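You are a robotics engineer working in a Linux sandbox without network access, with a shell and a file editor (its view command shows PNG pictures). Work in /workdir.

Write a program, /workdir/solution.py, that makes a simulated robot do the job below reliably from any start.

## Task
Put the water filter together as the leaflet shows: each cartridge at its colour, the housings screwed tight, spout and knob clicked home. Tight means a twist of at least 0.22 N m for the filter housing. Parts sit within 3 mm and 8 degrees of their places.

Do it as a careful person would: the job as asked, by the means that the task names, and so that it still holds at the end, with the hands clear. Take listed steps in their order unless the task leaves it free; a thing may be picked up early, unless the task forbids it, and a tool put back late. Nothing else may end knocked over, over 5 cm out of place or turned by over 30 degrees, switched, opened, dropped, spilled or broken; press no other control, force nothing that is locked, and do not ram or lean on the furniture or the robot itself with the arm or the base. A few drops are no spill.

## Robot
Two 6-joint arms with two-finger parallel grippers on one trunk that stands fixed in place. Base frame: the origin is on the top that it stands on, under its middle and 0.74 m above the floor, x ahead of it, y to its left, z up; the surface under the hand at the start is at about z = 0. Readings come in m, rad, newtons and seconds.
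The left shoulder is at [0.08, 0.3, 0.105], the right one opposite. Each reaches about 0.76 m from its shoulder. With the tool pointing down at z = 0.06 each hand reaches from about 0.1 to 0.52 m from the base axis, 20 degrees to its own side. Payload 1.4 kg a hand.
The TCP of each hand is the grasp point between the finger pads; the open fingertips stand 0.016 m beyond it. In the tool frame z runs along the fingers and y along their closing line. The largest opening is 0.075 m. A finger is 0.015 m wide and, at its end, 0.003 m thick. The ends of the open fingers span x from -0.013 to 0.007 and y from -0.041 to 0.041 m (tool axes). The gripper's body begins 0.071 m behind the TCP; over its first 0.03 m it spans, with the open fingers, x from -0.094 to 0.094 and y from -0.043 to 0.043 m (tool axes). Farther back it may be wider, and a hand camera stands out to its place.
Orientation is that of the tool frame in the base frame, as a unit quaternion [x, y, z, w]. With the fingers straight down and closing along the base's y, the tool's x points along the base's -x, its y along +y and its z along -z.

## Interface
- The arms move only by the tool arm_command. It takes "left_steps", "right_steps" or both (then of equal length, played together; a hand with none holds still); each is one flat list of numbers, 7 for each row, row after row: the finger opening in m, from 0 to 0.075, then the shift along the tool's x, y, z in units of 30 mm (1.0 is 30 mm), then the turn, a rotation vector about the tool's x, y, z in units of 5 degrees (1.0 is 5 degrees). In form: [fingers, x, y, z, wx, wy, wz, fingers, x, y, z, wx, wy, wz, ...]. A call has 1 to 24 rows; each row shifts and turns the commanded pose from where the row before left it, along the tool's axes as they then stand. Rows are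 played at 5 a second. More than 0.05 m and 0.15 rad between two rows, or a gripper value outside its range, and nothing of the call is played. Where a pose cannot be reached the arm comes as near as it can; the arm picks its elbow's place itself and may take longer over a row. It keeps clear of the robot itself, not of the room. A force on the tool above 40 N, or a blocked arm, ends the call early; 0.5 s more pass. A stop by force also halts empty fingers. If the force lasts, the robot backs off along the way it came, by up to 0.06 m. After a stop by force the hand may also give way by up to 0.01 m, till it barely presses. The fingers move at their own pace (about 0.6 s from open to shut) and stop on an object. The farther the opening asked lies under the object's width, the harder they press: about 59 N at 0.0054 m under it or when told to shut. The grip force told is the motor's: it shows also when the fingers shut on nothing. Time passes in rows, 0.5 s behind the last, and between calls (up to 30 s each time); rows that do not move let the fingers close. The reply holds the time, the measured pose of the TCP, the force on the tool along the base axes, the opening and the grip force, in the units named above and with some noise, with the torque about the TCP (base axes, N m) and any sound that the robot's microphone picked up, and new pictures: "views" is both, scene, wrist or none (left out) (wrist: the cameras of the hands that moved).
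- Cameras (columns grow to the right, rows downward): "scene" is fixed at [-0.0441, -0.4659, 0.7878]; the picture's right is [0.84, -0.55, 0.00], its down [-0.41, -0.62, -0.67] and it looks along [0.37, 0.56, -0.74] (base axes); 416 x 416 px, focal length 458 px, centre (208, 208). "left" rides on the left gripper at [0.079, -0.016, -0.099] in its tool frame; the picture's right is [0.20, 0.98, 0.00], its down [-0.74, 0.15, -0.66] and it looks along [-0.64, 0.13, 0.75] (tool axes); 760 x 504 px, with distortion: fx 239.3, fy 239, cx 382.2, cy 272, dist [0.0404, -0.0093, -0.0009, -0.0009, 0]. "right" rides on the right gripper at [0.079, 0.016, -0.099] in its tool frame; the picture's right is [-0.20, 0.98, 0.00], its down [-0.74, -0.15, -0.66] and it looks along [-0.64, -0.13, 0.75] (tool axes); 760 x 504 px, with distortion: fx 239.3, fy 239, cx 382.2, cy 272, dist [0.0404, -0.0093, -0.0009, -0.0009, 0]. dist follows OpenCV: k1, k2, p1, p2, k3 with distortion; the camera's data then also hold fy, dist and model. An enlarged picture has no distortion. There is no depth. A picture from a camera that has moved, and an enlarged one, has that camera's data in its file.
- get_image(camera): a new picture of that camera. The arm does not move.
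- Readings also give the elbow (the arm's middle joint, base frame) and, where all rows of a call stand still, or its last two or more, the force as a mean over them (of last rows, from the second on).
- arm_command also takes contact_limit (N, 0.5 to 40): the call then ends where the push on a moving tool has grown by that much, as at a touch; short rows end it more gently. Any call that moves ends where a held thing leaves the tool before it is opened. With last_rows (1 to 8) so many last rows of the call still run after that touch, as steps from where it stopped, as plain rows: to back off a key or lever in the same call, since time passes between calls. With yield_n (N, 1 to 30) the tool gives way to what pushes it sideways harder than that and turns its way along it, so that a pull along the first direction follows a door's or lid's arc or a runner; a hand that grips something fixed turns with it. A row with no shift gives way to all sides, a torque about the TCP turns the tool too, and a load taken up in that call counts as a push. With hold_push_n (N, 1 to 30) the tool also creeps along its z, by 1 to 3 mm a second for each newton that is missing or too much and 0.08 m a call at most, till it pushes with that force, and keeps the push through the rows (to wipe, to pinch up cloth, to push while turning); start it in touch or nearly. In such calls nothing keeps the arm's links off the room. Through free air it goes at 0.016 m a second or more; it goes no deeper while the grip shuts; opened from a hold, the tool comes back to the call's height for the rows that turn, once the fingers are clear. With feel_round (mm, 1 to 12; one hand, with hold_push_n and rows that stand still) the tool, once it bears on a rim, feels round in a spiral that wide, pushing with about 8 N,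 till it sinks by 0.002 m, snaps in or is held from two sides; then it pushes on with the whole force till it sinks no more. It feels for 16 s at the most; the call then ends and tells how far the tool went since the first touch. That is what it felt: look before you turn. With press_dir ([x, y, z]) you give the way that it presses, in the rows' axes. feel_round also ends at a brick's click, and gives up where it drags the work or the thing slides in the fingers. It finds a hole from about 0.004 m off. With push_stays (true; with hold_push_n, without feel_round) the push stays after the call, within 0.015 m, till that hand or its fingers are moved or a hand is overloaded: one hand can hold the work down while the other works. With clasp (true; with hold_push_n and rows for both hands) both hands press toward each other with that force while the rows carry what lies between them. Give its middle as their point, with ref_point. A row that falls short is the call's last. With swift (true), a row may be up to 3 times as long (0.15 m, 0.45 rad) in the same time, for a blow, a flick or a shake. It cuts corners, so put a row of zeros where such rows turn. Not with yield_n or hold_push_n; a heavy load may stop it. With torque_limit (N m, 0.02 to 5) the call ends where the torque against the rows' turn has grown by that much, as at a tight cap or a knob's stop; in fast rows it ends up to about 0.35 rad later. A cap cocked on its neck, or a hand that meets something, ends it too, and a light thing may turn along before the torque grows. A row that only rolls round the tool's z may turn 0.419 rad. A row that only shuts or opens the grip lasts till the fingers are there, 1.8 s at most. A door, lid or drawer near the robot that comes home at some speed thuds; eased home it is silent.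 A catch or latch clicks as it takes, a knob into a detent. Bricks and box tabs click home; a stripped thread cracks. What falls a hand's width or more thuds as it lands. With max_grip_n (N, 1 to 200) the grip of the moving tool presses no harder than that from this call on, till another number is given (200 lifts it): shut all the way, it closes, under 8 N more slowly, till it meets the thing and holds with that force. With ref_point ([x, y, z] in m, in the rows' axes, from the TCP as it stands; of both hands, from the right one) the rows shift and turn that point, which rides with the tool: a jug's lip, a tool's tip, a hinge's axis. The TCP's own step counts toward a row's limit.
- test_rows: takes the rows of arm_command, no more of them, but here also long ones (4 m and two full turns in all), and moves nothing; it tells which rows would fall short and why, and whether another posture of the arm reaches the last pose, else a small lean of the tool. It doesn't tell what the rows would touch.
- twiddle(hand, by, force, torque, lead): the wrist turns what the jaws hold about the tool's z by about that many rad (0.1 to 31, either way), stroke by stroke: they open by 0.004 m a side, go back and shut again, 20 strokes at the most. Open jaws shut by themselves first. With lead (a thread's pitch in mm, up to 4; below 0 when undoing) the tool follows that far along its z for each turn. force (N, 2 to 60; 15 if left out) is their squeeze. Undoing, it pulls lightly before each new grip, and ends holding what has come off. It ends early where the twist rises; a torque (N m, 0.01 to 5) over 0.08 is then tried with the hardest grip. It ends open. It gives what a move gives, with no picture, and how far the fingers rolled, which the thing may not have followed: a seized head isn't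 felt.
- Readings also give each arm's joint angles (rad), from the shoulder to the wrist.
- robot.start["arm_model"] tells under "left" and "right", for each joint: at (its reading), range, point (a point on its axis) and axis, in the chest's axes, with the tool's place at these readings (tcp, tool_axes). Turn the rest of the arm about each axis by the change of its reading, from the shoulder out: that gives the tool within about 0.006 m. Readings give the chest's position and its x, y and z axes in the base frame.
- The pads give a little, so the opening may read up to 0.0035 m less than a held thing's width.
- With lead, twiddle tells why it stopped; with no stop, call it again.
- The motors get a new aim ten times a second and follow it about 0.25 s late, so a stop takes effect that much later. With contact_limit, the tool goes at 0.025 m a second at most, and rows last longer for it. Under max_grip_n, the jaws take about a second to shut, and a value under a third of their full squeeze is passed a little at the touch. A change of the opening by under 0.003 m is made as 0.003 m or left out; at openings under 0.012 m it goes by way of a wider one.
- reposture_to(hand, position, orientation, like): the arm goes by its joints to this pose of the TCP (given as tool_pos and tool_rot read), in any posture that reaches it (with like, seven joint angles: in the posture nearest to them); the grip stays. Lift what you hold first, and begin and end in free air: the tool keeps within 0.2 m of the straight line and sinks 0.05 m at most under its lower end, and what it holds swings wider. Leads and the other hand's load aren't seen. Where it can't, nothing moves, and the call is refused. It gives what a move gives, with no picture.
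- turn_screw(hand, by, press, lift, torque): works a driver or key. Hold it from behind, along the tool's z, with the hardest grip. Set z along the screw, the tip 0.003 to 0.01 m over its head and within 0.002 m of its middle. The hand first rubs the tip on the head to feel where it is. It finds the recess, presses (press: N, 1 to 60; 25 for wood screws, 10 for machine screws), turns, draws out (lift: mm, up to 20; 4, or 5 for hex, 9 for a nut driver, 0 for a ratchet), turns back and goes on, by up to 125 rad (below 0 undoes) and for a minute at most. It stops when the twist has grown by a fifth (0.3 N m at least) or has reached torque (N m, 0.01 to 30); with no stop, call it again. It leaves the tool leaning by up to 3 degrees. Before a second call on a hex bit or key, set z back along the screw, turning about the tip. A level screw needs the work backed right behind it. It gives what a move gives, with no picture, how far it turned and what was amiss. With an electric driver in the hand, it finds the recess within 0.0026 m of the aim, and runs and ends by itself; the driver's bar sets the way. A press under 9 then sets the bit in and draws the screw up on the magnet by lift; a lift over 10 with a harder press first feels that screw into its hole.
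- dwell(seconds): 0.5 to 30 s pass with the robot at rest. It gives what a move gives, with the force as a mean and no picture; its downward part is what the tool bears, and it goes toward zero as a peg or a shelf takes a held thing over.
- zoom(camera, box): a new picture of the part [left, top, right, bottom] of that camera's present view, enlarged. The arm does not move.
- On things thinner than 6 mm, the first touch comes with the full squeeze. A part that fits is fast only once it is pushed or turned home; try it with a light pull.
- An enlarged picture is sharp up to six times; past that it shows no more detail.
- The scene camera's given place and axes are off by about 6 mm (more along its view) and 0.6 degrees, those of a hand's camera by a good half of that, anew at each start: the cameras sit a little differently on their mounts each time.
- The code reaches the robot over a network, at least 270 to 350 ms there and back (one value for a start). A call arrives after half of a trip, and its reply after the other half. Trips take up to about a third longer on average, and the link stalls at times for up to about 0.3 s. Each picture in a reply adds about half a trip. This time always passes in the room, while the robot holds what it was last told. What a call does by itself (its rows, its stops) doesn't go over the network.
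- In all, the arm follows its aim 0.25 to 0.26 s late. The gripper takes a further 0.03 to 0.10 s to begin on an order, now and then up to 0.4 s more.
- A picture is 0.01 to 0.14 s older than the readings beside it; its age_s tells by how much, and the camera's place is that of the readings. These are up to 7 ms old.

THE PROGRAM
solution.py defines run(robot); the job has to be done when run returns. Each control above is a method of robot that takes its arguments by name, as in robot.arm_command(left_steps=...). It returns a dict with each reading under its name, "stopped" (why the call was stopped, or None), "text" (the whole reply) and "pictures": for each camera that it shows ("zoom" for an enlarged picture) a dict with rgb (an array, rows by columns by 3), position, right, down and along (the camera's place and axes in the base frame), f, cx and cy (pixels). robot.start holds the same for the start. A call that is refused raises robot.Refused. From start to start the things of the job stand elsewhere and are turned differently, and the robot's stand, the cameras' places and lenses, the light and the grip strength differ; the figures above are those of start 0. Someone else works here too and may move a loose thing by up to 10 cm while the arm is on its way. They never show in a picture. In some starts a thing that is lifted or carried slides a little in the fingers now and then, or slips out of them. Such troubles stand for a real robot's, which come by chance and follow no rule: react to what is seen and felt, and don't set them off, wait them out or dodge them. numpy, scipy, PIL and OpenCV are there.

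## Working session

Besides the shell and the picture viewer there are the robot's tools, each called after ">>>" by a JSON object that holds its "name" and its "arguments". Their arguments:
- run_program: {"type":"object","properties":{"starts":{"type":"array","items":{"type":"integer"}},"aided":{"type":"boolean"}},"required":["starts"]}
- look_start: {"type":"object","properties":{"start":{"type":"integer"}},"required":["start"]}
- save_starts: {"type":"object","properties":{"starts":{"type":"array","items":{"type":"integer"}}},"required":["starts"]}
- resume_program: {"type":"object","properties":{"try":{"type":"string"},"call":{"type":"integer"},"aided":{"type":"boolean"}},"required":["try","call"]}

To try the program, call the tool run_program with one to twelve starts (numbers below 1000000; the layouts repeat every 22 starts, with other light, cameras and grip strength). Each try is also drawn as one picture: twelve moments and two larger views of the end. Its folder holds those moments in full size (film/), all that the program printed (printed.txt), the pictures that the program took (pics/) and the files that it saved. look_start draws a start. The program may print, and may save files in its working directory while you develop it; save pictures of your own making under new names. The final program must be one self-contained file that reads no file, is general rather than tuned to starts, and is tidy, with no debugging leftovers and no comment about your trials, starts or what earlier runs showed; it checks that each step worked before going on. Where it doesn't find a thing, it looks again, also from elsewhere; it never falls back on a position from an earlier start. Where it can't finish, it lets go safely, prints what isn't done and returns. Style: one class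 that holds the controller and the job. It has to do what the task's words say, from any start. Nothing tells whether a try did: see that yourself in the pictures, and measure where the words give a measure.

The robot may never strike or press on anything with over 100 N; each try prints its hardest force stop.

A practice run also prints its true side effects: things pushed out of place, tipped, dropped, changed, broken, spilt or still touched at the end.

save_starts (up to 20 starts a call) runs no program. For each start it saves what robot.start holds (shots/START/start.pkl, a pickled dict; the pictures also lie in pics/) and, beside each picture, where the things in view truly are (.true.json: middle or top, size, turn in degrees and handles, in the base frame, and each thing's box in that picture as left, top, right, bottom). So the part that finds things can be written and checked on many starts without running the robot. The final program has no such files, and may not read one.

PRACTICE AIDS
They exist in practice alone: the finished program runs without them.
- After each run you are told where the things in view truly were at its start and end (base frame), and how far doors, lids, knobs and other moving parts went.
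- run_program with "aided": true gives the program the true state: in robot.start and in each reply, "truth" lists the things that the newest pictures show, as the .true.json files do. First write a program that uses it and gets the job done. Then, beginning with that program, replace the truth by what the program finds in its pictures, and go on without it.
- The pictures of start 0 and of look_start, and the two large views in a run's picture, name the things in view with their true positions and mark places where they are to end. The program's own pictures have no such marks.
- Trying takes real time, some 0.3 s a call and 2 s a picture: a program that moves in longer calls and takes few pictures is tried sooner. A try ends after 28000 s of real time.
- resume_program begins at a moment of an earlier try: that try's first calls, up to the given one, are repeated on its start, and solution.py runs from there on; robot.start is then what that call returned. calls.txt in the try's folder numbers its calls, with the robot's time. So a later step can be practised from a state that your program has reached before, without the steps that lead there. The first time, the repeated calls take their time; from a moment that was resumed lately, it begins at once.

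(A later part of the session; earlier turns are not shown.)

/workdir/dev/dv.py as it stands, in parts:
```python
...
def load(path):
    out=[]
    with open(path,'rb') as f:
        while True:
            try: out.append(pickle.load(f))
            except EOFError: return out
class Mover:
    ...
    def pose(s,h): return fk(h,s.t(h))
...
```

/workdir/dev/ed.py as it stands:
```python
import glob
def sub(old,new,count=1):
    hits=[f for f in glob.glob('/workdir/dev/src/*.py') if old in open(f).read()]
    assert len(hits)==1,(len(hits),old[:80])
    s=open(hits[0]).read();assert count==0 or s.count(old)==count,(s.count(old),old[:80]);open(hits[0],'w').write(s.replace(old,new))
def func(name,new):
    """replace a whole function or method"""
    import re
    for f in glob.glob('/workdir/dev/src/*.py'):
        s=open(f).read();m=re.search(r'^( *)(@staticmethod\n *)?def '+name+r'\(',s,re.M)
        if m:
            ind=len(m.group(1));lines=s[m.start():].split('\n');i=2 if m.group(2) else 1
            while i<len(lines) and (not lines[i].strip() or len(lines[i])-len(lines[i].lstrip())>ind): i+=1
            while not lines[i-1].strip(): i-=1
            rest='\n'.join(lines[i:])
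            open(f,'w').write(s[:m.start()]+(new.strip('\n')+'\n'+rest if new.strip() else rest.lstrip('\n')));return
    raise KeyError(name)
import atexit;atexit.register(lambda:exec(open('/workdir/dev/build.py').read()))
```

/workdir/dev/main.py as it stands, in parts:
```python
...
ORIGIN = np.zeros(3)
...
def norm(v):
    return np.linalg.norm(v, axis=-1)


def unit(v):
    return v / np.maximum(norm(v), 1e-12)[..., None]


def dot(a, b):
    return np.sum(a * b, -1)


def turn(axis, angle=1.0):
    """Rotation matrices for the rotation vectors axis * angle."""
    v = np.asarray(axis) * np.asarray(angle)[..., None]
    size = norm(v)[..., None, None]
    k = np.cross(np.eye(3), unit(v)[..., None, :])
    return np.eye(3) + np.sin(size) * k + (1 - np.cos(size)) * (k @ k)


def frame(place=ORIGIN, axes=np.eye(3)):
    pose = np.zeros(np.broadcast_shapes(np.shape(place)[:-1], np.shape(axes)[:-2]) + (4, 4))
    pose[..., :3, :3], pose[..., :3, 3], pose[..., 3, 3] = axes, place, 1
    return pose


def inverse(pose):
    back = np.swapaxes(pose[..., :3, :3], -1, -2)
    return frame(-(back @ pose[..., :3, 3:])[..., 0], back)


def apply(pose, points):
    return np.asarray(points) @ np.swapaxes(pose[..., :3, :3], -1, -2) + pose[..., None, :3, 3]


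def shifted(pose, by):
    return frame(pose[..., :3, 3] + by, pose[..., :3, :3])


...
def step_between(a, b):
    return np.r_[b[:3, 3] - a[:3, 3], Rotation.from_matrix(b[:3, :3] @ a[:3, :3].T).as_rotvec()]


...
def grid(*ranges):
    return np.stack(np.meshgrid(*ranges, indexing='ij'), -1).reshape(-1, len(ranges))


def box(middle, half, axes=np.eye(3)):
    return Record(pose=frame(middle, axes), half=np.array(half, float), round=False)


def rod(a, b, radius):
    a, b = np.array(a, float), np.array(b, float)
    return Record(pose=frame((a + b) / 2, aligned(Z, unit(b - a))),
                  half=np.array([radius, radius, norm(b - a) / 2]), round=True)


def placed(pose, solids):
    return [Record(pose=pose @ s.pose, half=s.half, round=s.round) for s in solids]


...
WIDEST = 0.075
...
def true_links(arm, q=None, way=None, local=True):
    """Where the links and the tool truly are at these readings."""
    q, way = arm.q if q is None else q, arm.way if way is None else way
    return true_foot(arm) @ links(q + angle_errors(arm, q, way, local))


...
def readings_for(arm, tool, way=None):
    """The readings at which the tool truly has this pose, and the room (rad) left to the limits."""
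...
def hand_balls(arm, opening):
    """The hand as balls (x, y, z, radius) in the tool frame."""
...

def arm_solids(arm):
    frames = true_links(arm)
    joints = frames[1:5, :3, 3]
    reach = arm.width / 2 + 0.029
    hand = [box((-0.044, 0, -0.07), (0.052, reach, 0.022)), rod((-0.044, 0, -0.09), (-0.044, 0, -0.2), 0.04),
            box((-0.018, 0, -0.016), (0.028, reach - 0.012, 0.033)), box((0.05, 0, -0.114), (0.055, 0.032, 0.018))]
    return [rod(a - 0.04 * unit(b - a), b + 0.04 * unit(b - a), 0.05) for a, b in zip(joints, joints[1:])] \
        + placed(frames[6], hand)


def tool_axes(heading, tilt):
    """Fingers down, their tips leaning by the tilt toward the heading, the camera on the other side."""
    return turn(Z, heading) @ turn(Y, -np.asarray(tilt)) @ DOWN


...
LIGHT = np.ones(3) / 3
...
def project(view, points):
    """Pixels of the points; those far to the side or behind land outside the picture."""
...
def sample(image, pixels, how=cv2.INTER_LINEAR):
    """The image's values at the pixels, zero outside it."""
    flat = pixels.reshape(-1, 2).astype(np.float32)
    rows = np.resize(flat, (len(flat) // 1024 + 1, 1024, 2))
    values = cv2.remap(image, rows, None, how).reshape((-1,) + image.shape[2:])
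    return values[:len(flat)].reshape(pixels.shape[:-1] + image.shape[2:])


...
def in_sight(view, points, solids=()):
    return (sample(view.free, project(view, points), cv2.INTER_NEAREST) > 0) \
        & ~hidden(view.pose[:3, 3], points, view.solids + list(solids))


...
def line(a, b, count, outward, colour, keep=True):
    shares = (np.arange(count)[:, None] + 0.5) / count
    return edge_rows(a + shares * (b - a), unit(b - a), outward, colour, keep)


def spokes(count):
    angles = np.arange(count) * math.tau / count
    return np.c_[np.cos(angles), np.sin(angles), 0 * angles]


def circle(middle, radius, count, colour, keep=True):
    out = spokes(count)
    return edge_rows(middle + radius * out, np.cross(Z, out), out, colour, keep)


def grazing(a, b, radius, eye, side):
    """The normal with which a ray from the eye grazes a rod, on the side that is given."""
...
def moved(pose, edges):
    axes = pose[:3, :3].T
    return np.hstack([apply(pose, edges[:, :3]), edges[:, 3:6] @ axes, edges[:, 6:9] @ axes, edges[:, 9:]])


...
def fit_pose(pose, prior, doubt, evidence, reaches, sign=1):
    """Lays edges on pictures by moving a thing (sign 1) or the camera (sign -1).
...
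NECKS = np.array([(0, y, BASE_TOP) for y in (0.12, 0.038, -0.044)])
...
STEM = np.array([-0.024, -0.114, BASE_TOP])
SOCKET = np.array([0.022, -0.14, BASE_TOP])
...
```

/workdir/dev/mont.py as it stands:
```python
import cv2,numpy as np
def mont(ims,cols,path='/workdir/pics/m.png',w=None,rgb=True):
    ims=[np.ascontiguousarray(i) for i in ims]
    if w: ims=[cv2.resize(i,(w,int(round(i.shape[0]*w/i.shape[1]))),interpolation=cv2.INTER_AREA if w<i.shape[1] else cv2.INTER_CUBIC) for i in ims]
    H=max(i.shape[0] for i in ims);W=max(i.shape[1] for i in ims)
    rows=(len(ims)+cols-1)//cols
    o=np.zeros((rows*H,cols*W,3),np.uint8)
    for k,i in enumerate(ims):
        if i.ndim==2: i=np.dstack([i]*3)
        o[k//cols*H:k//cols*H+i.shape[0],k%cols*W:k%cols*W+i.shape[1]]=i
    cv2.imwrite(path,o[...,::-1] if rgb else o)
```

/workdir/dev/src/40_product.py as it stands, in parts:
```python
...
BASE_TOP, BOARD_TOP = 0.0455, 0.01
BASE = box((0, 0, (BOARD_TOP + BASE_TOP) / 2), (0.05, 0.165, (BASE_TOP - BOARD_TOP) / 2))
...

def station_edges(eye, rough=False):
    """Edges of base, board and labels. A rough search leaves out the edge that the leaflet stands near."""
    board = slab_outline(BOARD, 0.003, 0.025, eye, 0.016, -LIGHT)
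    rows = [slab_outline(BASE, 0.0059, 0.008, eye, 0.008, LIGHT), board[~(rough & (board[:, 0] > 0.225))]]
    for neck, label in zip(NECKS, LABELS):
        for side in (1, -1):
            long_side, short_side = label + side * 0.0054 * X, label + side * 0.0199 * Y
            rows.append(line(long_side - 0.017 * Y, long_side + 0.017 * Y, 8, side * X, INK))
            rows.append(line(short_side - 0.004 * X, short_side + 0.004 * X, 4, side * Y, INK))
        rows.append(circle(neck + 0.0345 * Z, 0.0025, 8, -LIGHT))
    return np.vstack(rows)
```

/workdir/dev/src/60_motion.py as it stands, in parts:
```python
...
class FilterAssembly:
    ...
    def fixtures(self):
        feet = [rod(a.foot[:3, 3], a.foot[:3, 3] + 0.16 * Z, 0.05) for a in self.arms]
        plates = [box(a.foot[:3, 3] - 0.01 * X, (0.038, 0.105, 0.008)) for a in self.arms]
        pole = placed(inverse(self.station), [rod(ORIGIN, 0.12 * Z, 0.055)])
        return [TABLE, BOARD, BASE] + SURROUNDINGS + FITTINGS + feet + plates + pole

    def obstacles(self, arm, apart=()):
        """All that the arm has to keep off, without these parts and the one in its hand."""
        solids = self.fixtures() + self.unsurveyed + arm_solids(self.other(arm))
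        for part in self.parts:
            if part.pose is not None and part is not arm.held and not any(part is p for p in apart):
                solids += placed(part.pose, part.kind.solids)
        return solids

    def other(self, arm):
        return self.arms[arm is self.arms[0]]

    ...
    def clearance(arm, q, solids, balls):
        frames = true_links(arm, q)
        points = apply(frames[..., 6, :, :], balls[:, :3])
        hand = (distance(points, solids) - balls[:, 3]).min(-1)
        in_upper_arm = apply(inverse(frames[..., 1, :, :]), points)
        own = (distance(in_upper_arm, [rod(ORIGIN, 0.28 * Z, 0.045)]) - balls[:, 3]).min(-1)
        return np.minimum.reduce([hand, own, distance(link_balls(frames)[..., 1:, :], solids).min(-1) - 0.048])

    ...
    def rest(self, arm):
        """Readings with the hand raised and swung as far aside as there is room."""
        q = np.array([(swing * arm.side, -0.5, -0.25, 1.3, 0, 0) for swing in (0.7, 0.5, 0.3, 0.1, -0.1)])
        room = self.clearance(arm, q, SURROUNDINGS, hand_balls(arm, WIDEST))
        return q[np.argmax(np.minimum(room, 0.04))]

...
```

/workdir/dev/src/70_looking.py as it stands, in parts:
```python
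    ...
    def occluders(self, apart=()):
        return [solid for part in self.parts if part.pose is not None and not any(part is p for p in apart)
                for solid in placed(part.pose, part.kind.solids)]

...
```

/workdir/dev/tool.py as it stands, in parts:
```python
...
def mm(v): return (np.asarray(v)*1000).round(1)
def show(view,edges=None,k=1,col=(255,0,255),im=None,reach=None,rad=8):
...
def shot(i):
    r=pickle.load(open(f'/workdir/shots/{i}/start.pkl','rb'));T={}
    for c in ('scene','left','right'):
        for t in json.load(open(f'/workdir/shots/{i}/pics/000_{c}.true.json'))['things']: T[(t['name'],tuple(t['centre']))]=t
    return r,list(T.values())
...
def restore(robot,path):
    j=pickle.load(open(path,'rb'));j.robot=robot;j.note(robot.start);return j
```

View /workdir/runs/011_start8/geo.png

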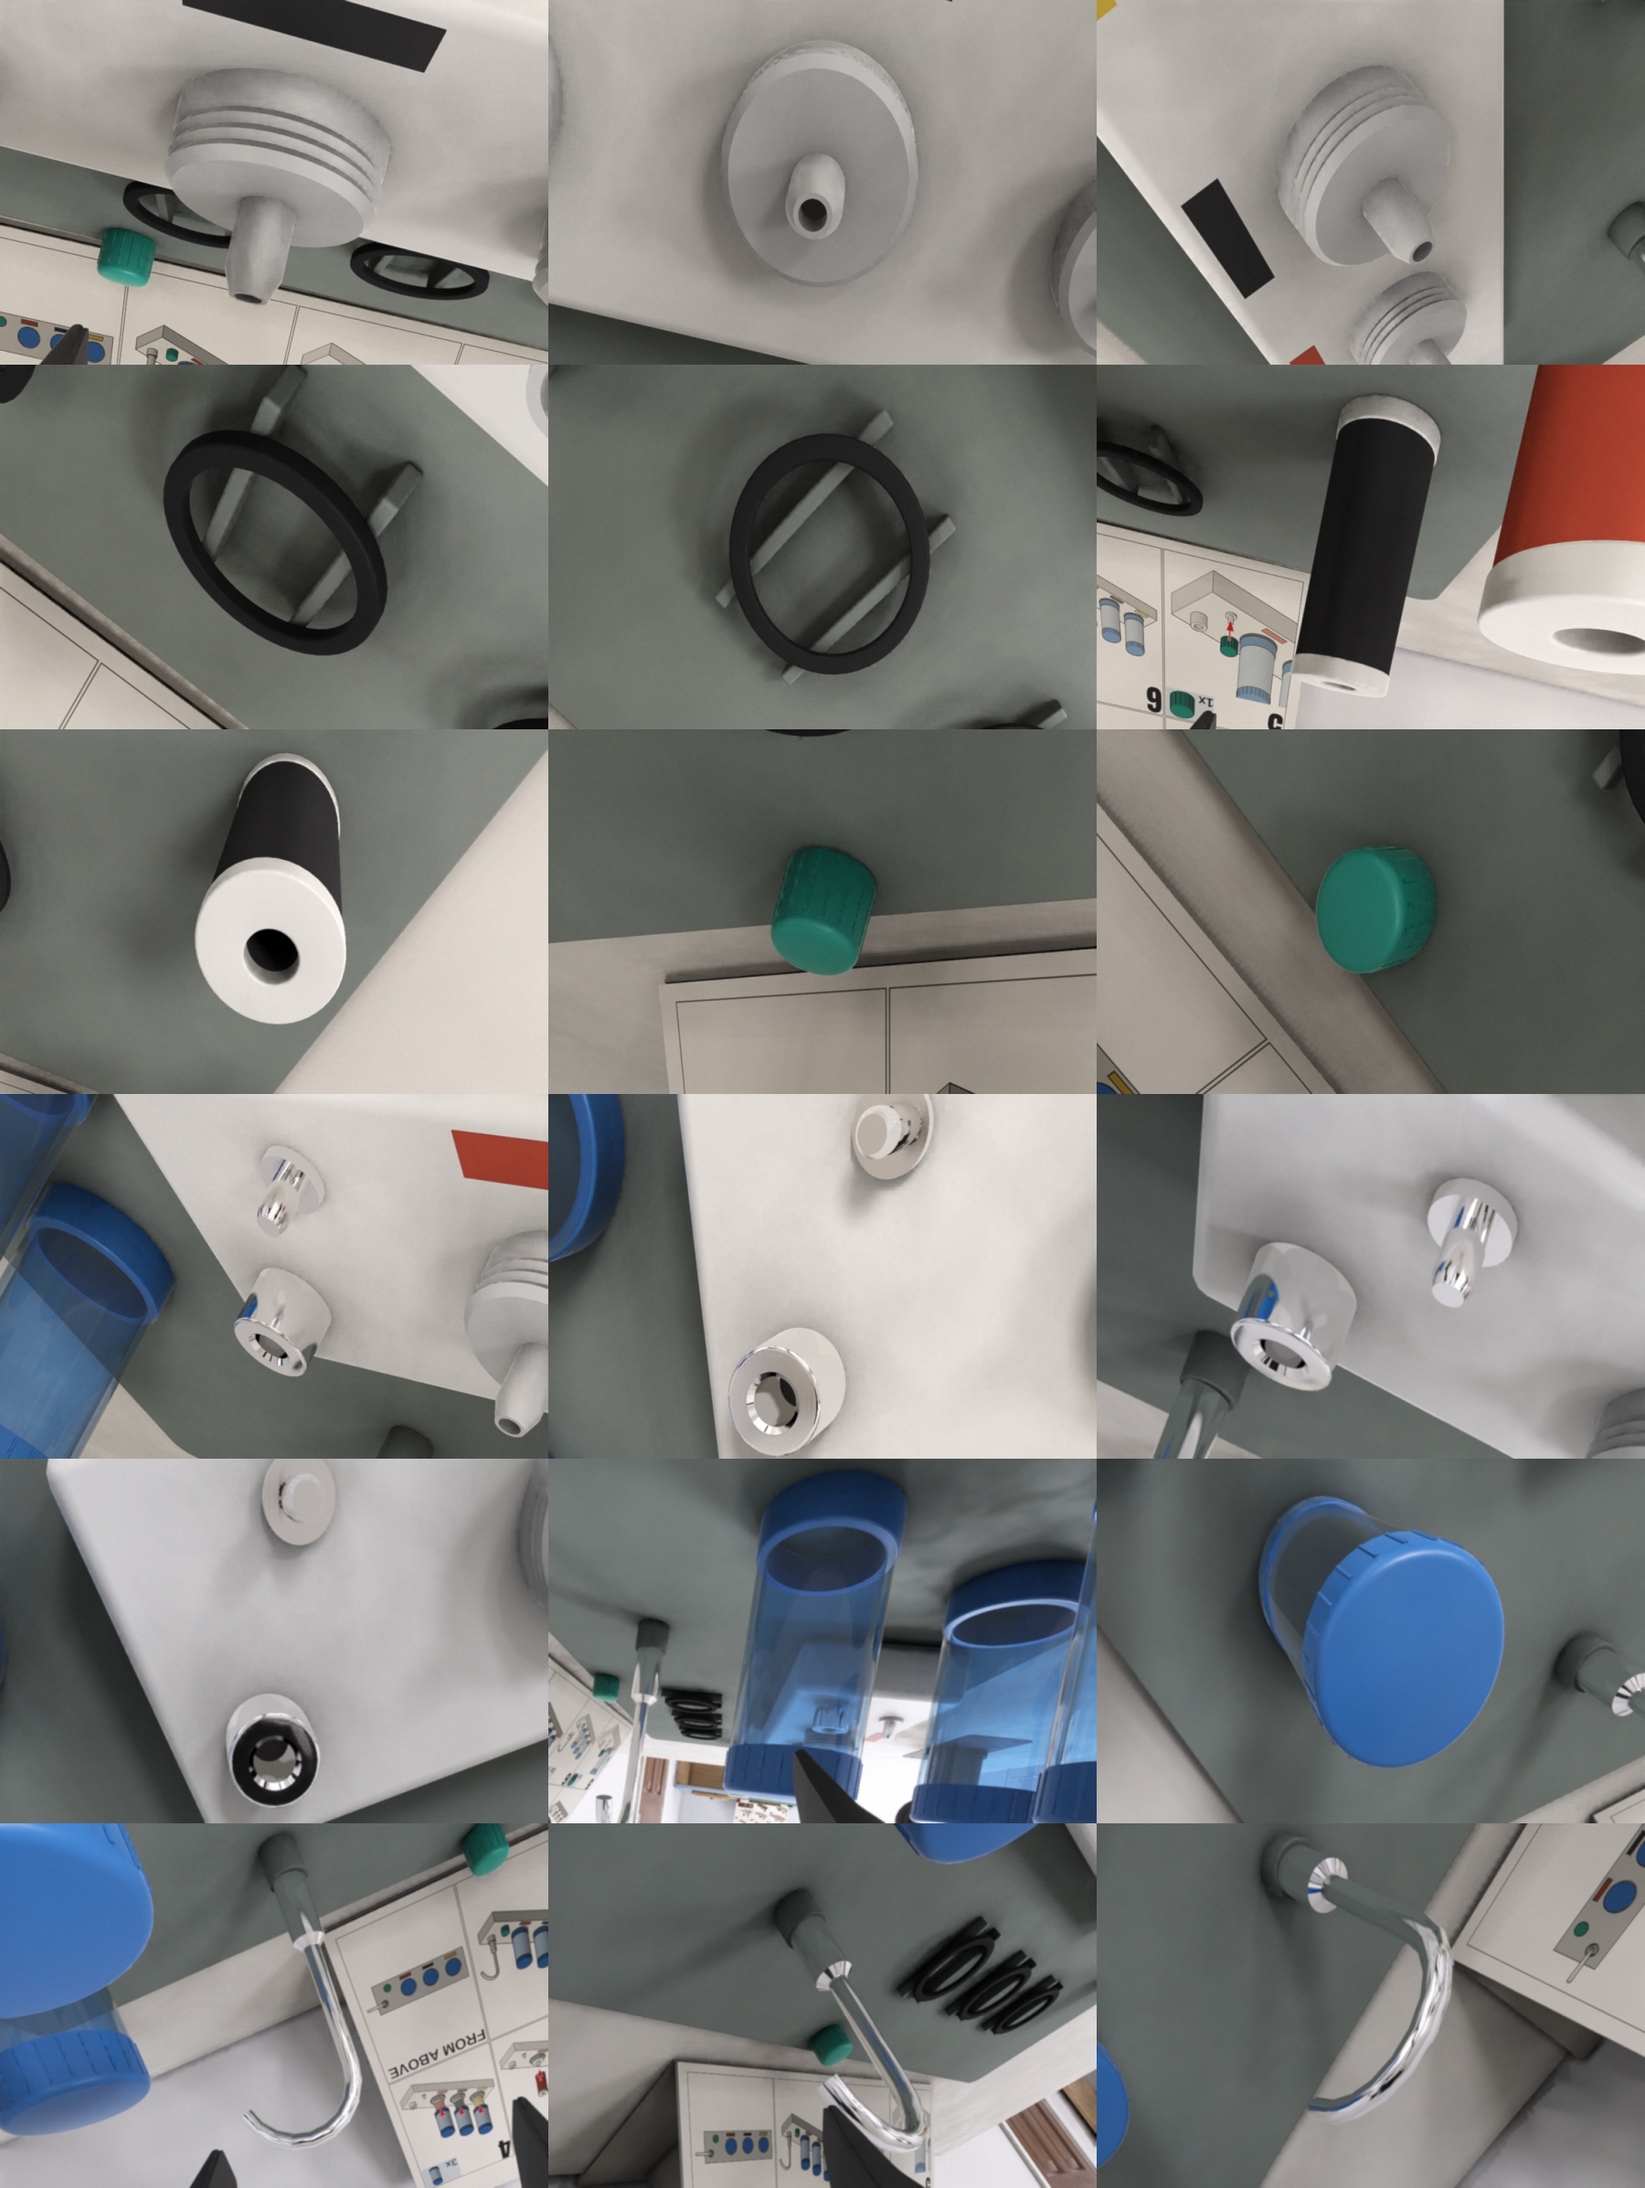

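```bash
cd /workdir/dev; cat >> tool.py <<'E'
def plate(v,o,ex,ey,ur,vr,res,step=5,gain=1.0):
    """rectified picture, u to the right and v up, in mm from o, with a grid"""
    us=np.arange(ur[0],ur[1],res);vs=np.arange(vr[1],vr[0],-res)
    P=np.asarray(o)+(us[None,:,None]*ex+vs[:,None,None]*ey)/1000
    im=np.clip(sample(v.image,project(v,P))*gain,0,255).astype(np.uint8).copy();ov=im.copy()
    for u in range(int(math.ceil(ur[0]/step))*step,int(ur[1]),step):
        x=int(round((u-ur[0])/res));cv2.line(ov,(x,0),(x,im.shape[0]),(255,0,0) if u%(2*step)==0 else (255,255,0),1)
    for w in range(int(math.ceil(vr[0]/step))*step,int(vr[1]),step):
        y=int(round((vr[1]-w)/res));cv2.line(ov,(0,y),(im.shape[1],y),(255,0,0) if w%(2*step)==0 else (255,255,0),1)
    im=cv2.addWeighted(im,.7,ov,.3,0)
    for u in range(int(math.ceil(ur[0]/step/2))*step*2,int(ur[1]),2*step): cv2.putText(im,str(u),(int((u-ur[0])/res)+2,12),0,.4,(255,0,255),1)
    for w in range(int(math.ceil(vr[0]/step/2))*step*2,int(vr[1]),2*step): cv2.putText(im,str(w),(2,int((vr[1]-w)/res)-2),0,.4,(255,0,255),1)
    return im
def side(v,c,ur,vr,res,**k):
    e=unit((v.pose[:3,3]-c)*[1,1,0]);return plate(v,np.array(c)*[1,1,0],np.cross(Z,e),Z,ur,vr,res,**k)
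E
cat > g0.py <<'E'
from tool import *
G=pickle.load(open('../runs/011_start8/geo.pkl','rb'));z=[g[2] for g in G]
b=np.array([0.28,0.095,0]);P=lambda *a:np.array(a)-b
ims=[side(z[0],NECKS[1],(-25,25),(35,85),.1),side(z[2],NECKS[1],(-25,25),(35,85),.1),plate(z[1],NECKS[1]*[1,1,0]+0.0615*Z,X,Y,(-25,25),(-25,25),.1),
 side(z[11],STEM,(-20,20),(35,75),.08),side(z[11],SOCKET,(-20,20),(35,75),.08),plate(z[4],P(.415,.198,.023),X,Y,(-35,35),(-35,35),.14,gain=2),
 side(z[9],STEM,(-20,20),(35,75),.08),side(z[9],SOCKET,(-20,20),(35,75),.08),side(z[7],P(.501,.069,0),(-20,20),(0,40),.08,gain=1.5)]
mont(ims,3)
E
python g0.py
```

```text
(no output)
```

View /workdir/pics/m.png

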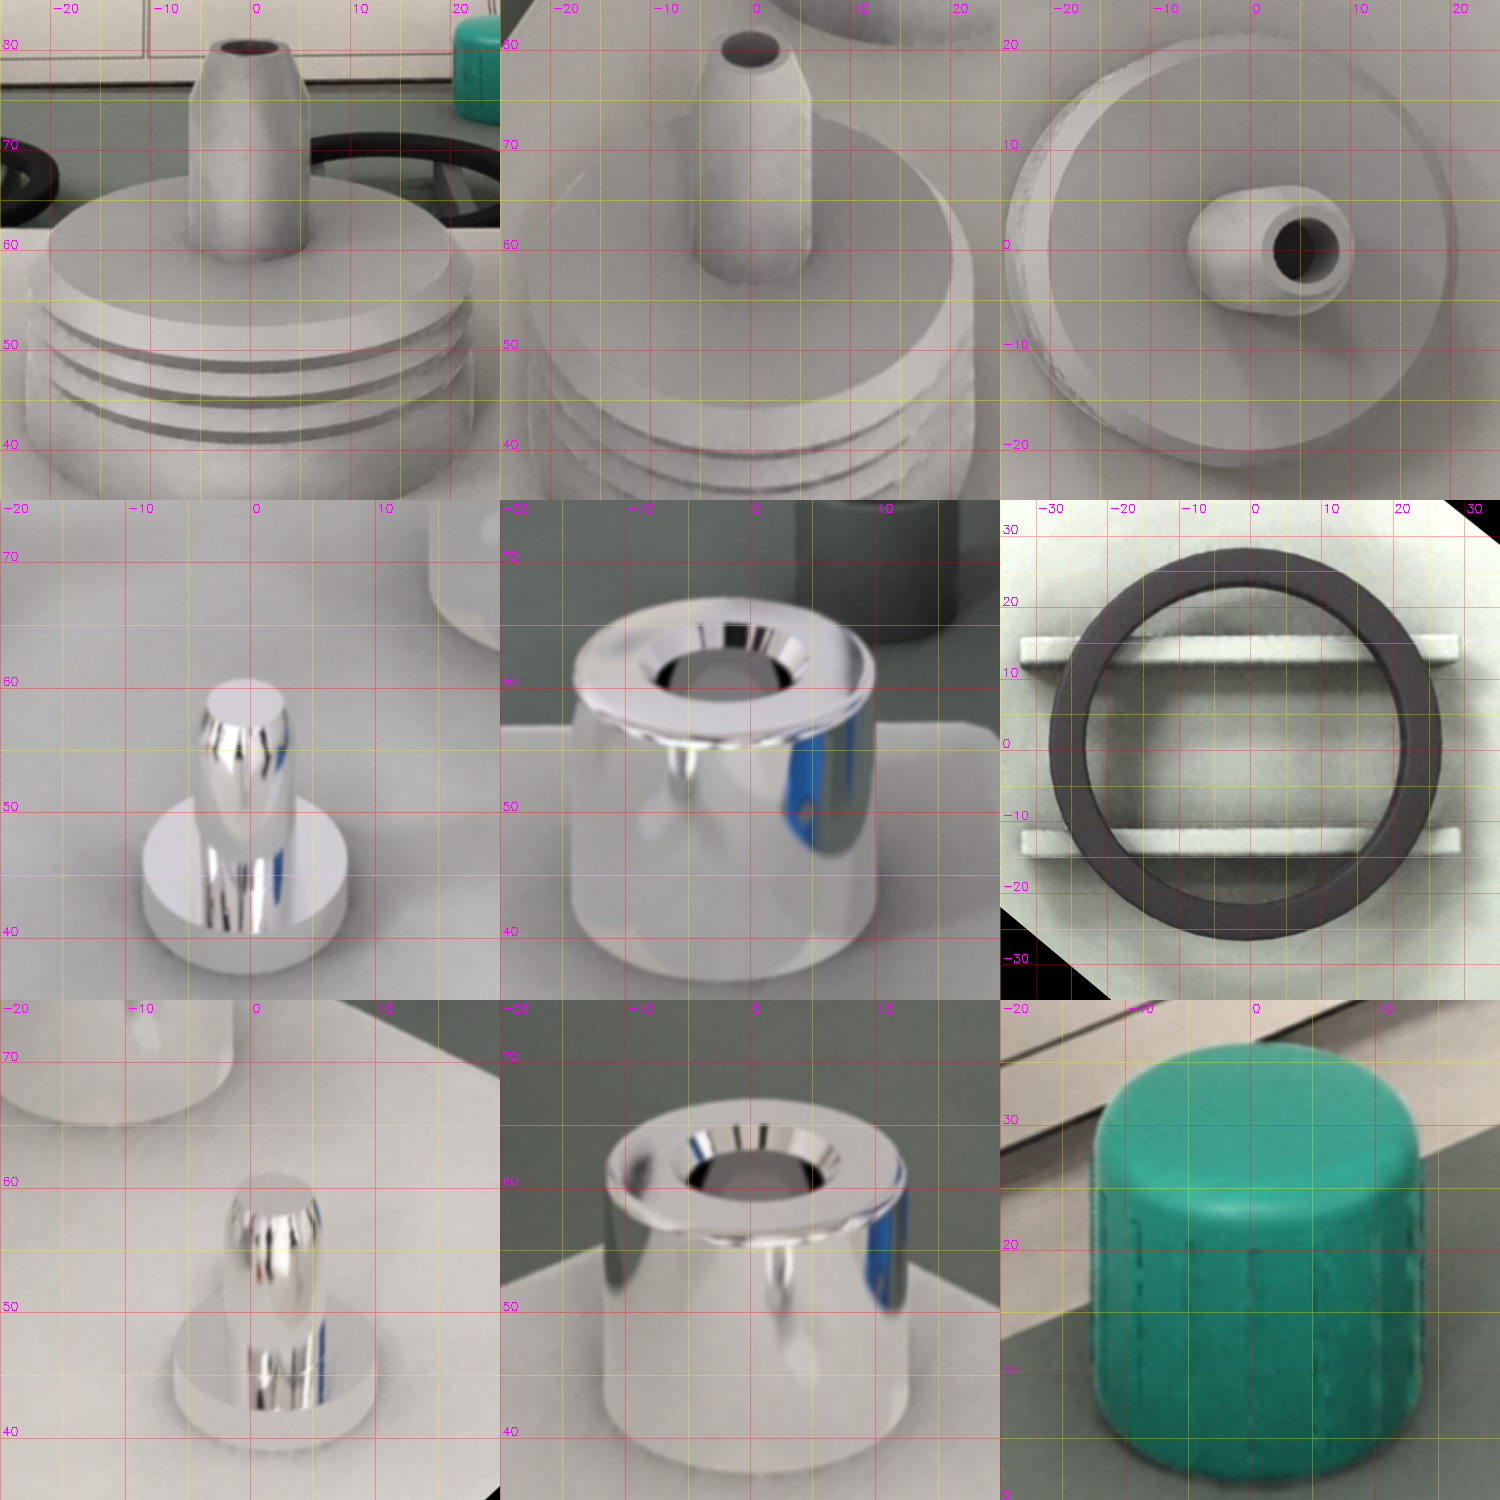

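```bash
cd /workdir/dev; cat > g1.py <<'E'
from tool import *
G=pickle.load(open('../runs/011_start8/geo.pkl','rb'));z=[g[2] for g in G]
b=np.array([0.28,0.095,0]);P=lambda *a:np.array(a)-b
ims=[plate(z[i],(-.027,-.114,.0595),X,Y,(-10,10),(-10,10),.05,step=1) for i in (9,10,11,12)]+[plate(z[i],(.019,-.138,.0615),X,Y,(-14,14),(-14,14),.07,step=1) for i in (9,10,11,12)]
mont(ims,4)
ims=[side(z[5],P(.342,.396,0),(-25,25),(0,125),.16,step=5),side(z[13],P(.34,-.175,0),(-35,35),(0,125),.16),plate(z[15],P(.43,-.098,0),-Y,Z,(-50,50),(0,175),.22),side(z[16],P(.43,-.068,0),(-25,25),(0,175),.22)]
mont([np.hstack([cv2.copyMakeBorder(i,0,800-i.shape[0],0,0,0) for i in ims])],1,path='/workdir/pics/m2.png')
E
python g1.py
```

```text
(no output)
```

View /workdir/pics/m.png

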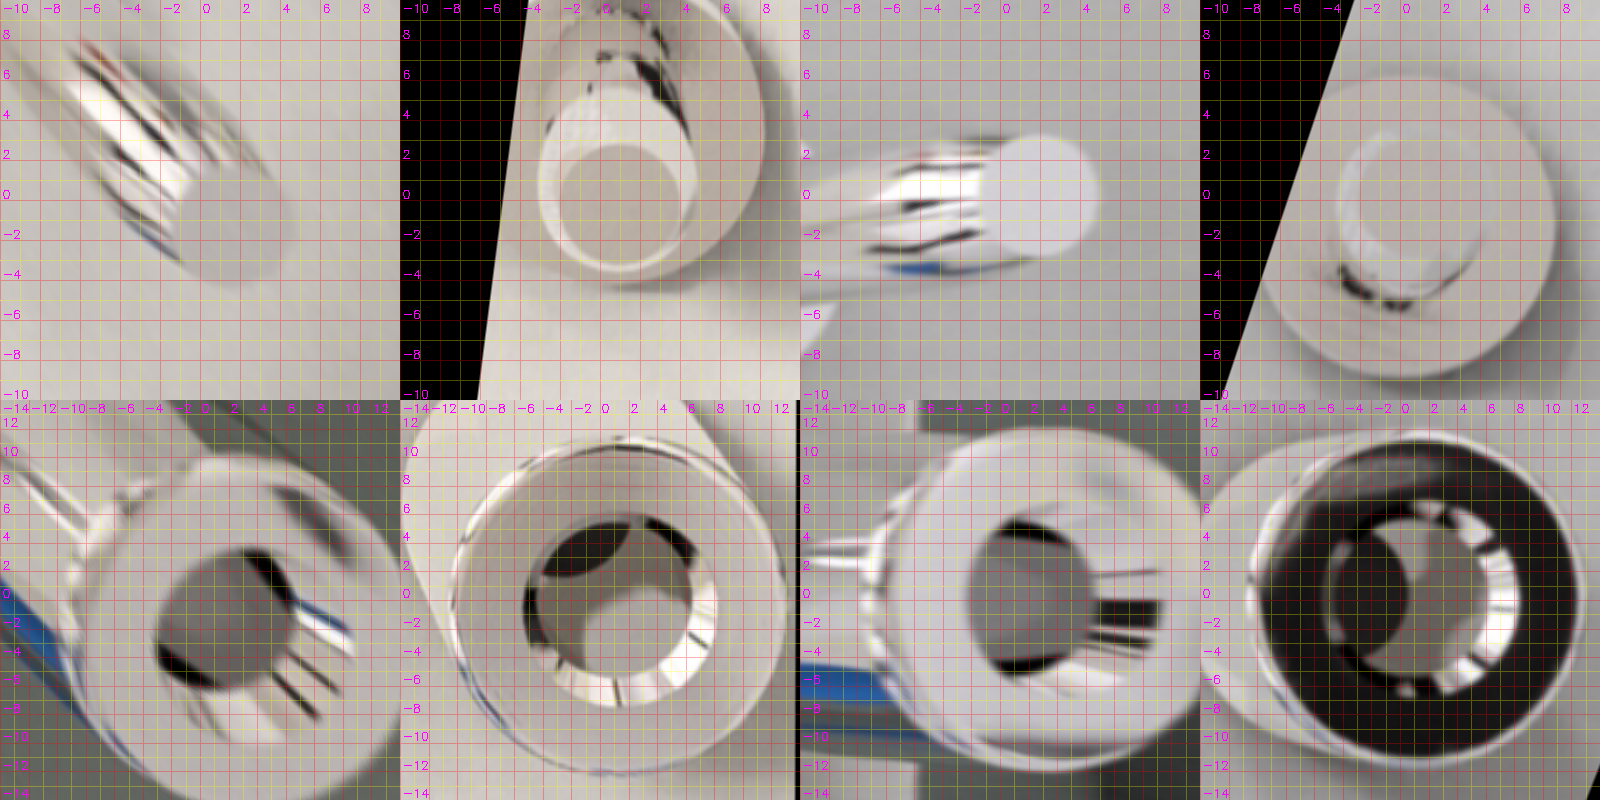

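View /workdir/pics/m2.png

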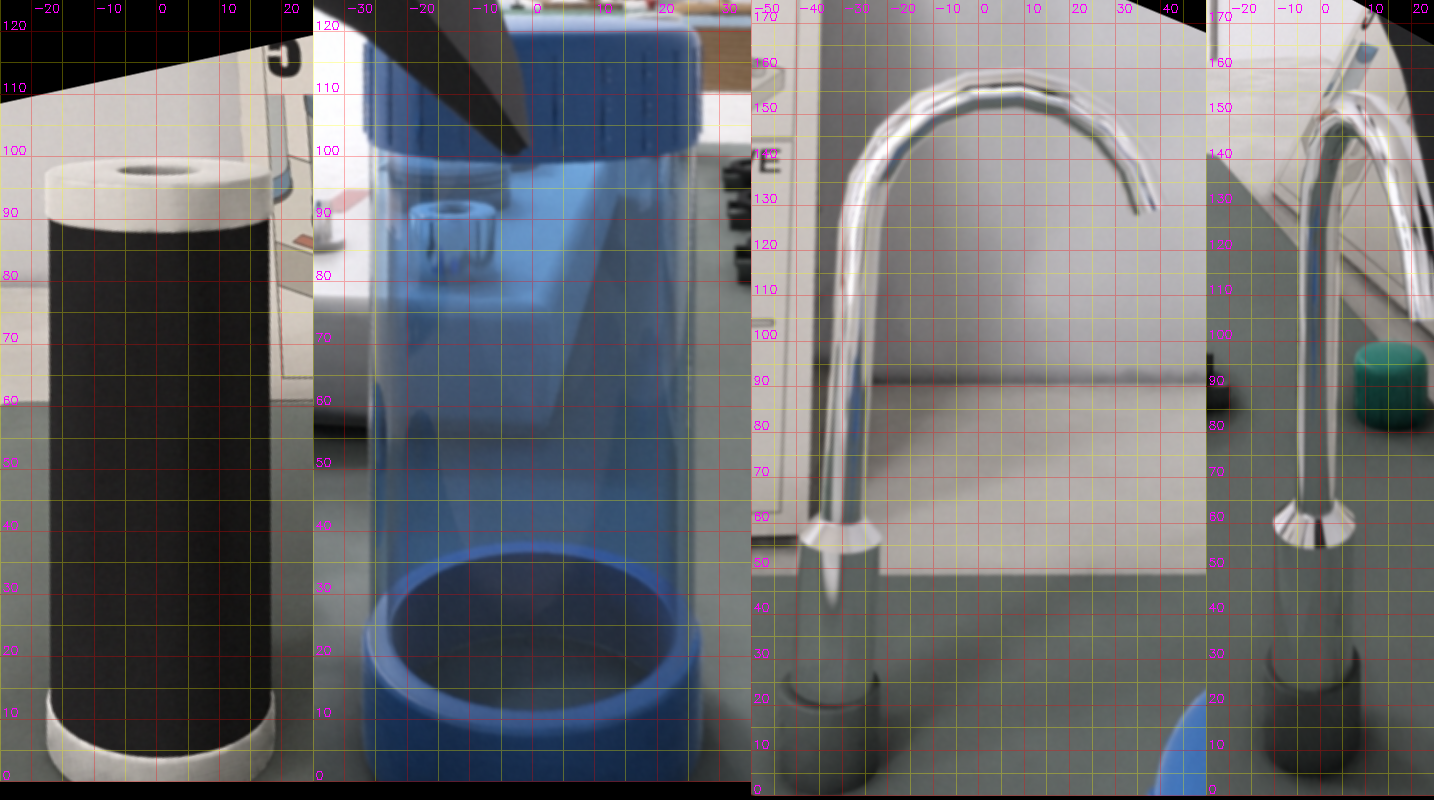

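```bash
cd /workdir/dev; python - <<'E'
from ed import *
s=open('src/40_product.py').read()
a=s.index("STEM = ");b=s.index("def station_edges")
s=s[:a]+'''NECK_TOP, SPIGOT_TOP = 0.0615, 0.08
STEM, STEM_TOP = np.array([-0.026, -0.114, BASE_TOP]), 0.06
SOCKET, SOCKET_TOP = np.array([0.02, -0.138, BASE_TOP]), 0.063
HOLDER, HOLDER_TOP = np.array([0.15, -0.16, BOARD_TOP]), 0.028
RAIL_TOP = 0.019
RAILS = [box((0.135, y + side, 0.0145), (0.031, 0.002, 0.0045)) for y in (0.195, 0.103, 0.011) for side in (-0.0135, 0.0135)]


def post(foot, top, radius):
    return rod(foot, (foot[0], foot[1], top), radius)


FITTINGS = [post(neck, top, radius) for neck in NECKS for top, radius in ((NECK_TOP, 0.022), (SPIGOT_TOP, 0.006))] \\
    + [post(STEM, STEM_TOP, 0.004), post(SOCKET, SOCKET_TOP, 0.012), post(HOLDER, HOLDER_TOP, 0.011)] + RAILS

HUES = {'yellow': np.array([0.5, 0.5, -1]), 'red': np.array([1, -0.5, -0.5]), 'black': -LIGHT,
        'blue': np.array([-1, 0, 1]), 'teal': np.array([-1, 0.7, 0.3])}
SPOUT_LINE = np.array([(0, 0, z) for z in np.arange(0.056, 0.112, 0.008)]
                      + [(0.032 - 0.032 * math.cos(a), 0, 0.1165 + 0.032 * math.sin(a)) for a in np.linspace(0, 2.9, 12)])


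def round_kind(name, radius, length, **details):
    skin = [(*(radius * out + z * Z), 0) for z in np.linspace(0, length, 2 + int(length / 0.02)) for out in spokes(12)]
    return Record(name=name, radius=radius, length=length, solids=[rod(ORIGIN, length * Z, radius)],
                  skin=np.array(skin), **details)


# Grips: heights on the part's axis, tilts of the tool against it (degrees), how far beyond the TCP
# the part is pinched, and the squeeze. Rise: how far above its seat a part is clear of what it goes on.
SEAL = round_kind('seal', 0.028, 0.004, heights=(0.002,), tilts=(0, 10, 20), pinch=0.012, squeeze=3, rise=0.038)
CARTRIDGE = round_kind('cartridge', 0.018, 0.09, heights=(0.076, 0.06, 0.045), tilts=range(-60, 61, 15),
                       pinch=0.002, squeeze=30, rise=0.022)
HOUSING = round_kind('housing', 0.027, 0.112, heights=(0.1, 0.075, 0.056), tilts=range(-60, 61, 15),
                     pinch=0.002, squeeze=30, rise=0.108)
KNOB = round_kind('knob', 0.013, 0.022, heights=(0.013,), tilts=range(-45, 46, 15), pinch=0.008, squeeze=40, rise=0.016)
SPOUT = Record(name='spout', radius=0.009, length=0.153, heights=(0.036,), tilts=(45, 60), pinch=0.002, squeeze=200,
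               rise=0.021, solids=[rod(ORIGIN, 0.05 * Z, 0.009), rod(0.05 * Z, SPOUT_LINE[7], 0.0045)]
               + [rod(a, b, 0.0055) for a, b in zip(SPOUT_LINE[7::2], SPOUT_LINE[8::2] * 2 - SPOUT_LINE[7::2])],
               skin=np.array([(0, 0, z, 0.009) for z in (0.009, 0.022, 0.035, 0.048)] + [(*p, 0.006) for p in SPOUT_LINE]))


def band_edges(eye, radius, ends, colour, capped=(False, False), count=10):
    """The outline of a coloured stretch of a round part. An end that is not capped shows its near rim only."""
    low, high = ends[0] * Z, ends[1] * Z
    sides = [grazing(low, high, radius, eye, sign * np.cross(Z, eye)) for sign in (1, -1)]
    rows = [line(low + radius * out, high + radius * out, count, out, colour, norm(eye[:2]) > 1.2 * radius) for out in sides]
    for end, way, cap in zip((low, high), (-Z, Z), capped):
        rim = circle(end, radius, 32, colour)
        facing = dot(rim[:, 6:9], unit(eye - rim[:, :3]))
        if cap and (eye - end) @ way > 0:
            rim = rim[facing < 0]
            rim[:, 6:9] += way
        else:
            rim = rim[facing > 0.12]
            rim[:, 6:9] = way
        rows.append(rim)
    return np.vstack(rows)


def part_edges(part, eye):
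    """The edges that the part shows to an eye, both in the part's frame."""
    kind, colour = part.kind, HUES.get(part.colour)
    if kind is SEAL:
        near, far = (0.004, 0) if eye[2] > 0 else (0, 0.004)
        hole = circle(ORIGIN, 0.0225, 32, colour)
        hole[:, 2] = np.where(dot(hole[:, 6:9], eye - hole[:, :3]) > 0, near, far)
        hole[:, 6:9] *= -1
        return np.vstack([band_edges(eye, 0.028, (0, 0.004), colour, (True, True), 1), hole])
    if kind is CARTRIDGE:
        bores = [circle(z * Z, 0.0065, 12, -LIGHT, way * unit(eye - z * Z)[2] > 0.35) for z, way in ((0, -1), (0.09, 1))]
        return np.vstack([band_edges(eye, 0.0177, (0.008, 0.082), colour, count=16)] + bores)
    if kind is HOUSING:
        cap = band_edges(eye, 0.0268, (0.092, 0.1115), colour, (False, True), 4)
        collar = band_edges(eye, 0.0268, (0, 0.014), colour, (True, False), 3)
        rows = np.vstack([cap, collar])
        rows[(rows[:, 2] > 0.013) & (rows[:, 2] < 0.093) & (abs(rows[:, 8]) == 1), 9:] = (-1, 0, 0.5)
        tube = band_edges(eye, 0.0257, (0.02, 0.086), colour, count=12)
        return np.vstack([rows, tube[abs(tube[:, 5]) > 0.5]])
    return band_edges(eye, 0.013, (0.0003, 0.0212), colour, (True, True), 5)


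'''+s[b:]
s=s.replace("circle(neck + 0.0345 * Z, 0.0025, 8, -LIGHT)","circle(neck + (SPIGOT_TOP - BASE_TOP) * Z, 0.003, 8, -LIGHT)")
open('src/40_product.py','w').write(s)
open('src/80_hands.py','w').write('''    def refit(self, part, views, doubt, reaches, start=None):
        """Lays the part's edges on the views, starting from its believed pose."""
        solids = self.occluders([part]) + [BASE]

        def evidence(pose, _):
            found = []
            for view in views:
                edges = moved(pose, part_edges(part, apply(inverse(pose), view.pose[None, :3, 3])[0]))
                found.append((view, edges[in_sight(view, edges[:, :3], solids)]))
            return found

        return fit_pose(part.pose if start is None else start, part.pose, doubt, evidence, reaches)

    # ------------------------------------------------------------ planning a carry

    @staticmethod
    def grips(kind):
        """The tool's poses in the part's frame, for each grip and each of 24 ways round the part."""
        table = grid(kind.heights, np.radians(kind.tilts))
        tools = frame(table[:, :1] * Z, tool_axes(0, table[:, 1])) @ frame((-0.001, 0, -kind.pinch))
        return frame(ORIGIN, turn(Z, np.arange(24) * math.tau / 24)) @ tools[:, None], table

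    def merit(self, arm, poses, solids, opening):
        """How well the tool gets through each row of poses: 0 to 1, below 0 if it cannot."""
        q, room = readings_for(arm, poses)
        room = np.minimum(room, 1.7 - abs(q[..., 0])).min(-1)
        merit = np.full(room.shape, -1.0)
        able = room > 0.05
        if able.any():
            gap = self.clearance(arm, q[able], solids, hand_balls(arm, opening)).min(-1)
            strain = np.mean(q[able][..., 4] ** 2 + 0.3 * q[able][..., 5] ** 2, -1)
            fair = 0.5 * np.minimum(room[able] / 0.2, 1) + 0.5 * np.minimum(gap / 0.012, 1)
            merit[able] = np.where(gap > 0.0012, fair / (1 + 0.15 * strain), -1)
        return merit

    @staticmethod
    def backed(tool, by=0.055):
        return tool @ frame(-by * Z)

    def taking_merit(self, arm, part, pose, grips):
        tools = pose @ grips
        poses = np.stack([tools, self.backed(tools, 0.02), self.backed(tools), shifted(tools, 0.03 * Z)], -3)
        solids = self.obstacles(arm, [part], parked=True) + placed(pose, part.kind.solids)
        return self.merit(arm, poses, solids, min(2 * part.kind.radius + 0.018, WIDEST))

    def putting_merit(self, arm, part, pose, rise, grips):
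        tools = pose @ grips
        poses = np.stack([shifted(tools, share * (rise + 0.012) * Z) for share in (0, 0.3, 0.6, 1)]
                         + [self.backed(tools, 0.02), self.backed(tools, 0.045)], -3)
        solids = self.obstacles(arm, [part], parked=True) + placed(pose, part.kind.solids)
        return self.merit(arm, poses, solids, 2 * part.kind.radius + 0.012)

''')
sub('''    def obstacles(self, arm, apart=()):''','''    def obstacles(self, arm, apart=(), parked=False):''')
sub('''        solids = self.fixtures() + self.unsurveyed + arm_solids(self.other(arm))
''','''        other = self.other(arm)
        solids = self.fixtures() + self.unsurveyed + arm_solids(other, self.rest(other) if parked else other.q)
''')
sub('''def arm_solids(arm):
    frames = true_links(arm)''','''def arm_solids(arm, q=None):
    frames = true_links(arm, q)''')
E
cat >> tool.py <<'E'
NAMES={'housing seal':(SEAL,'black'),'sediment cartridge':(CARTRIDGE,'yellow'),'carbon cartridge':(CARTRIDGE,'black'),'ceramic cartridge':(CARTRIDGE,'red'),'filter housing':(HOUSING,'blue'),'flow knob':(KNOB,'teal'),'filter spout':(SPOUT,None)}
def truth_parts(T,b):
    out=[]
    for t in T:
        if t['name'] in NAMES:
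            k,c=NAMES[t['name']];ti,ya=np.radians([t.get('tilt',0),t['yaw']]);R=turn(Z,ya)@turn(Y,ti)
            p=np.array(t['centre'])-np.array(b)*[1,1,0]-R@(k.length/2*Z+(0.029*X if k is SPOUT else 0))
            out.append(Record(kind=k,colour=c,pose=frame(p,R),done=False))
    return out
def relink(j):
    K={k.name:k for k in (SEAL,CARTRIDGE,HOUSING,KNOB,SPOUT)}
    for p in j.parts: p.kind=K[p.kind.name]
    return j
def pe(part,v,pose=None):
    pose=part.pose if pose is None else pose
    return moved(pose,part_edges(part,apply(inverse(pose),v.pose[None,:3,3])[0]))
E
sed -i 's/j.note(robot.start);return j/j.note(robot.start);return relink(j)/' tool.py
cat > g2.py <<'E'
from tool import *
G=pickle.load(open('../runs/011_start8/geo.pkl','rb'));j=pickle.load(open('../runs/011_start8/job.pkl','rb'))
j.parts=truth_parts(shot(8)[1],[.28,.095,0]);print([(p.kind.name,mm(p.pose[:3,3])) for p in j.parts])
ims=[]
for i in (3,4,5,6,7,8,13,14):
    n,v,z=G[i];c=[p for p in j.parts if p.kind.name[:4]==n];p=min(c,key=lambda p:norm(project(z,p.pose[:3,3]+p.kind.length/2*Z)-[380,252]))
    D=np.diag([.01]*3+[.05]*3)**2
    f=j.refit(p,[v],D,(6,4,3,2));f2=j.refit(p,[z],D,(8,5,3,3),f.pose)
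    print(n,f.good,round(f.share,2),mm(step_between(p.pose,f.pose)),f2.good,round(f2.share,2),mm(step_between(p.pose,f2.pose)))
    ims.append(show(z,pe(p,z,f2.pose),reach=3,rad=16))
mont(ims,3,w=560)
for p in j.parts:
    g,t=j.grips(p.kind);j.unsurveyed=[];t0=time.time()
    print(p.kind.name,[j.taking_merit(a,p,p.pose,g).max(1).round(1)[:9] for a in j.arms],round(time.time()-t0,1))
E
python g2.py
```

```text
[('seal', array([135., 195.,  19.])), ('cartridge', array([-64., 234.,  10.])), ('seal', array([135., 103.,  19.])), ('cartridge', array([ 62., 301.,  10.])), ('seal', array([135.,  11.,  19.])), ('cartridge', array([-61., 333.,  10.])), ('housing', array([ -35., -225.,   10.])), ('housing', array([ -35., -315.,   10.])), ('housing', array([  60., -270.,   10.])), ('spout', array([ 150. , -158.7,   12.7])), ('knob', array([221., -26.,  10.]))]
seal 51 0.8 [ 0.8  0.1 -4.7  0.8 -5.3 -0. ] 36 0.56 [-0.3 -0.  -3.9  0.5 14.4  0. ]
seal 31 0.52 [-0.1  1.  -3.1  2.7 -5.8 -0. ] 44 0.69 [ -0.1   1.2  -3.1  54.7 -10.2   1.3]
cart 56 0.95 [-3.1 -0.7 -2.7 -5.8 73.  -0. ] 45 0.76 [-4.  -0.7 -2.6 -4.4 78.3  0. ]
cart 56 0.9 [-1.3 -0.1 -3.  -1.5  5.1  0. ] 55 0.89 [-1.5 -0.  -3.3 -1.3  8.1  0. ]
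knob 41 1.0 [ 7.6 -6.7 -6.5 -4.7 -0.8  0. ] 36 0.88 [  4.6  -4.4  -4.3 -15.4 -14.8   0. ]
knob 38 1.0 [  2.7  -2.1  -9.2 -29.5 -28.   -0. ] 31 0.82 [  1.3  -0.9  -5.2 -34.9 -48.1   0. ]
hous 50 0.62 [ -0.   -0.7   0.5 -28.9  -1.4  -0. ] 40 0.48 [  0.4  -2.    1.2 -14.1  -2.8   0. ]
hous 44 0.56 [  1.8   0.8  -5.8 -15.3  -7.2  -0. ] 39 0.49 [  0.3   1.2  -5.8 -10.9   9.9  -0. ]
seal [array([0.8, 0.8, 0.7]), array([-1., -1., -1.])] 0.1
cartridge [array([-1. , -1. , -1. ,  0.5,  0.7,  0.9,  0.8,  0.4, -1. ]), array([-1. , -1. , -1. , -1. , -1. , -1. , -1. , -1. ,  0.9])] 0.6
seal [array([0.8, 0.8, 0.7]), array([-1., -1., -1.])] 0.1
cartridge [array([0.6, 0.8, 0.8, 0.8, 0.7, 0.9, 0.9, 0.8, 0.7]), array([-1., -1., -1., -1., -1., -1., -1., -1., -1.])] 0.6
seal [array([0.8, 0.8, 0.7]), array([-1., -1., -1.])] 0.1
cartridge [array([-1. ,  0.5,  0.7,  0.7,  0.8,  0.9,  0.9,  0.8,  0.4]), array([-1., -1., -1., -1., -1., -1., -1., -1., -1.])] 0.6
housing [array([ 0.4,  0.7,  0.6, -1. , -1. , -1. ,  0.9,  0.9,  0.9]), array([-1. ,  0.6,  0.7,  0.6, -1. ,  0.9,  0.9,  0.9,  0.8])] 0.7
housing [array([-1. ,  0.3, -1. , -1. , -1. , -1. , -1. ,  0.9,  0.9]), array([-1. ,  0.5,  0.6,  0.5, -1. ,  0.9,  0.9,  0.8,  0.6])] 0.5
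housing [array([-1. , -1. , -1. , -1. , -1. , -1. , -1. ,  0.9,  0.9]), array([ 0.6,  0.7,  0.8,  0.6, -1. ,  0.9,  0.9,  0.8,  0.8])] 0.6
spout [array([-1. ,  0.7]), array([-1., -1.])] 0.1
knob [array([-1. ,  0.6,  0.6, -1. ,  0.5,  0.6,  0.6]), array([-1. ,  0.2, -1. , -1. , -1. , -1. ,  0.6])] 0.2
```

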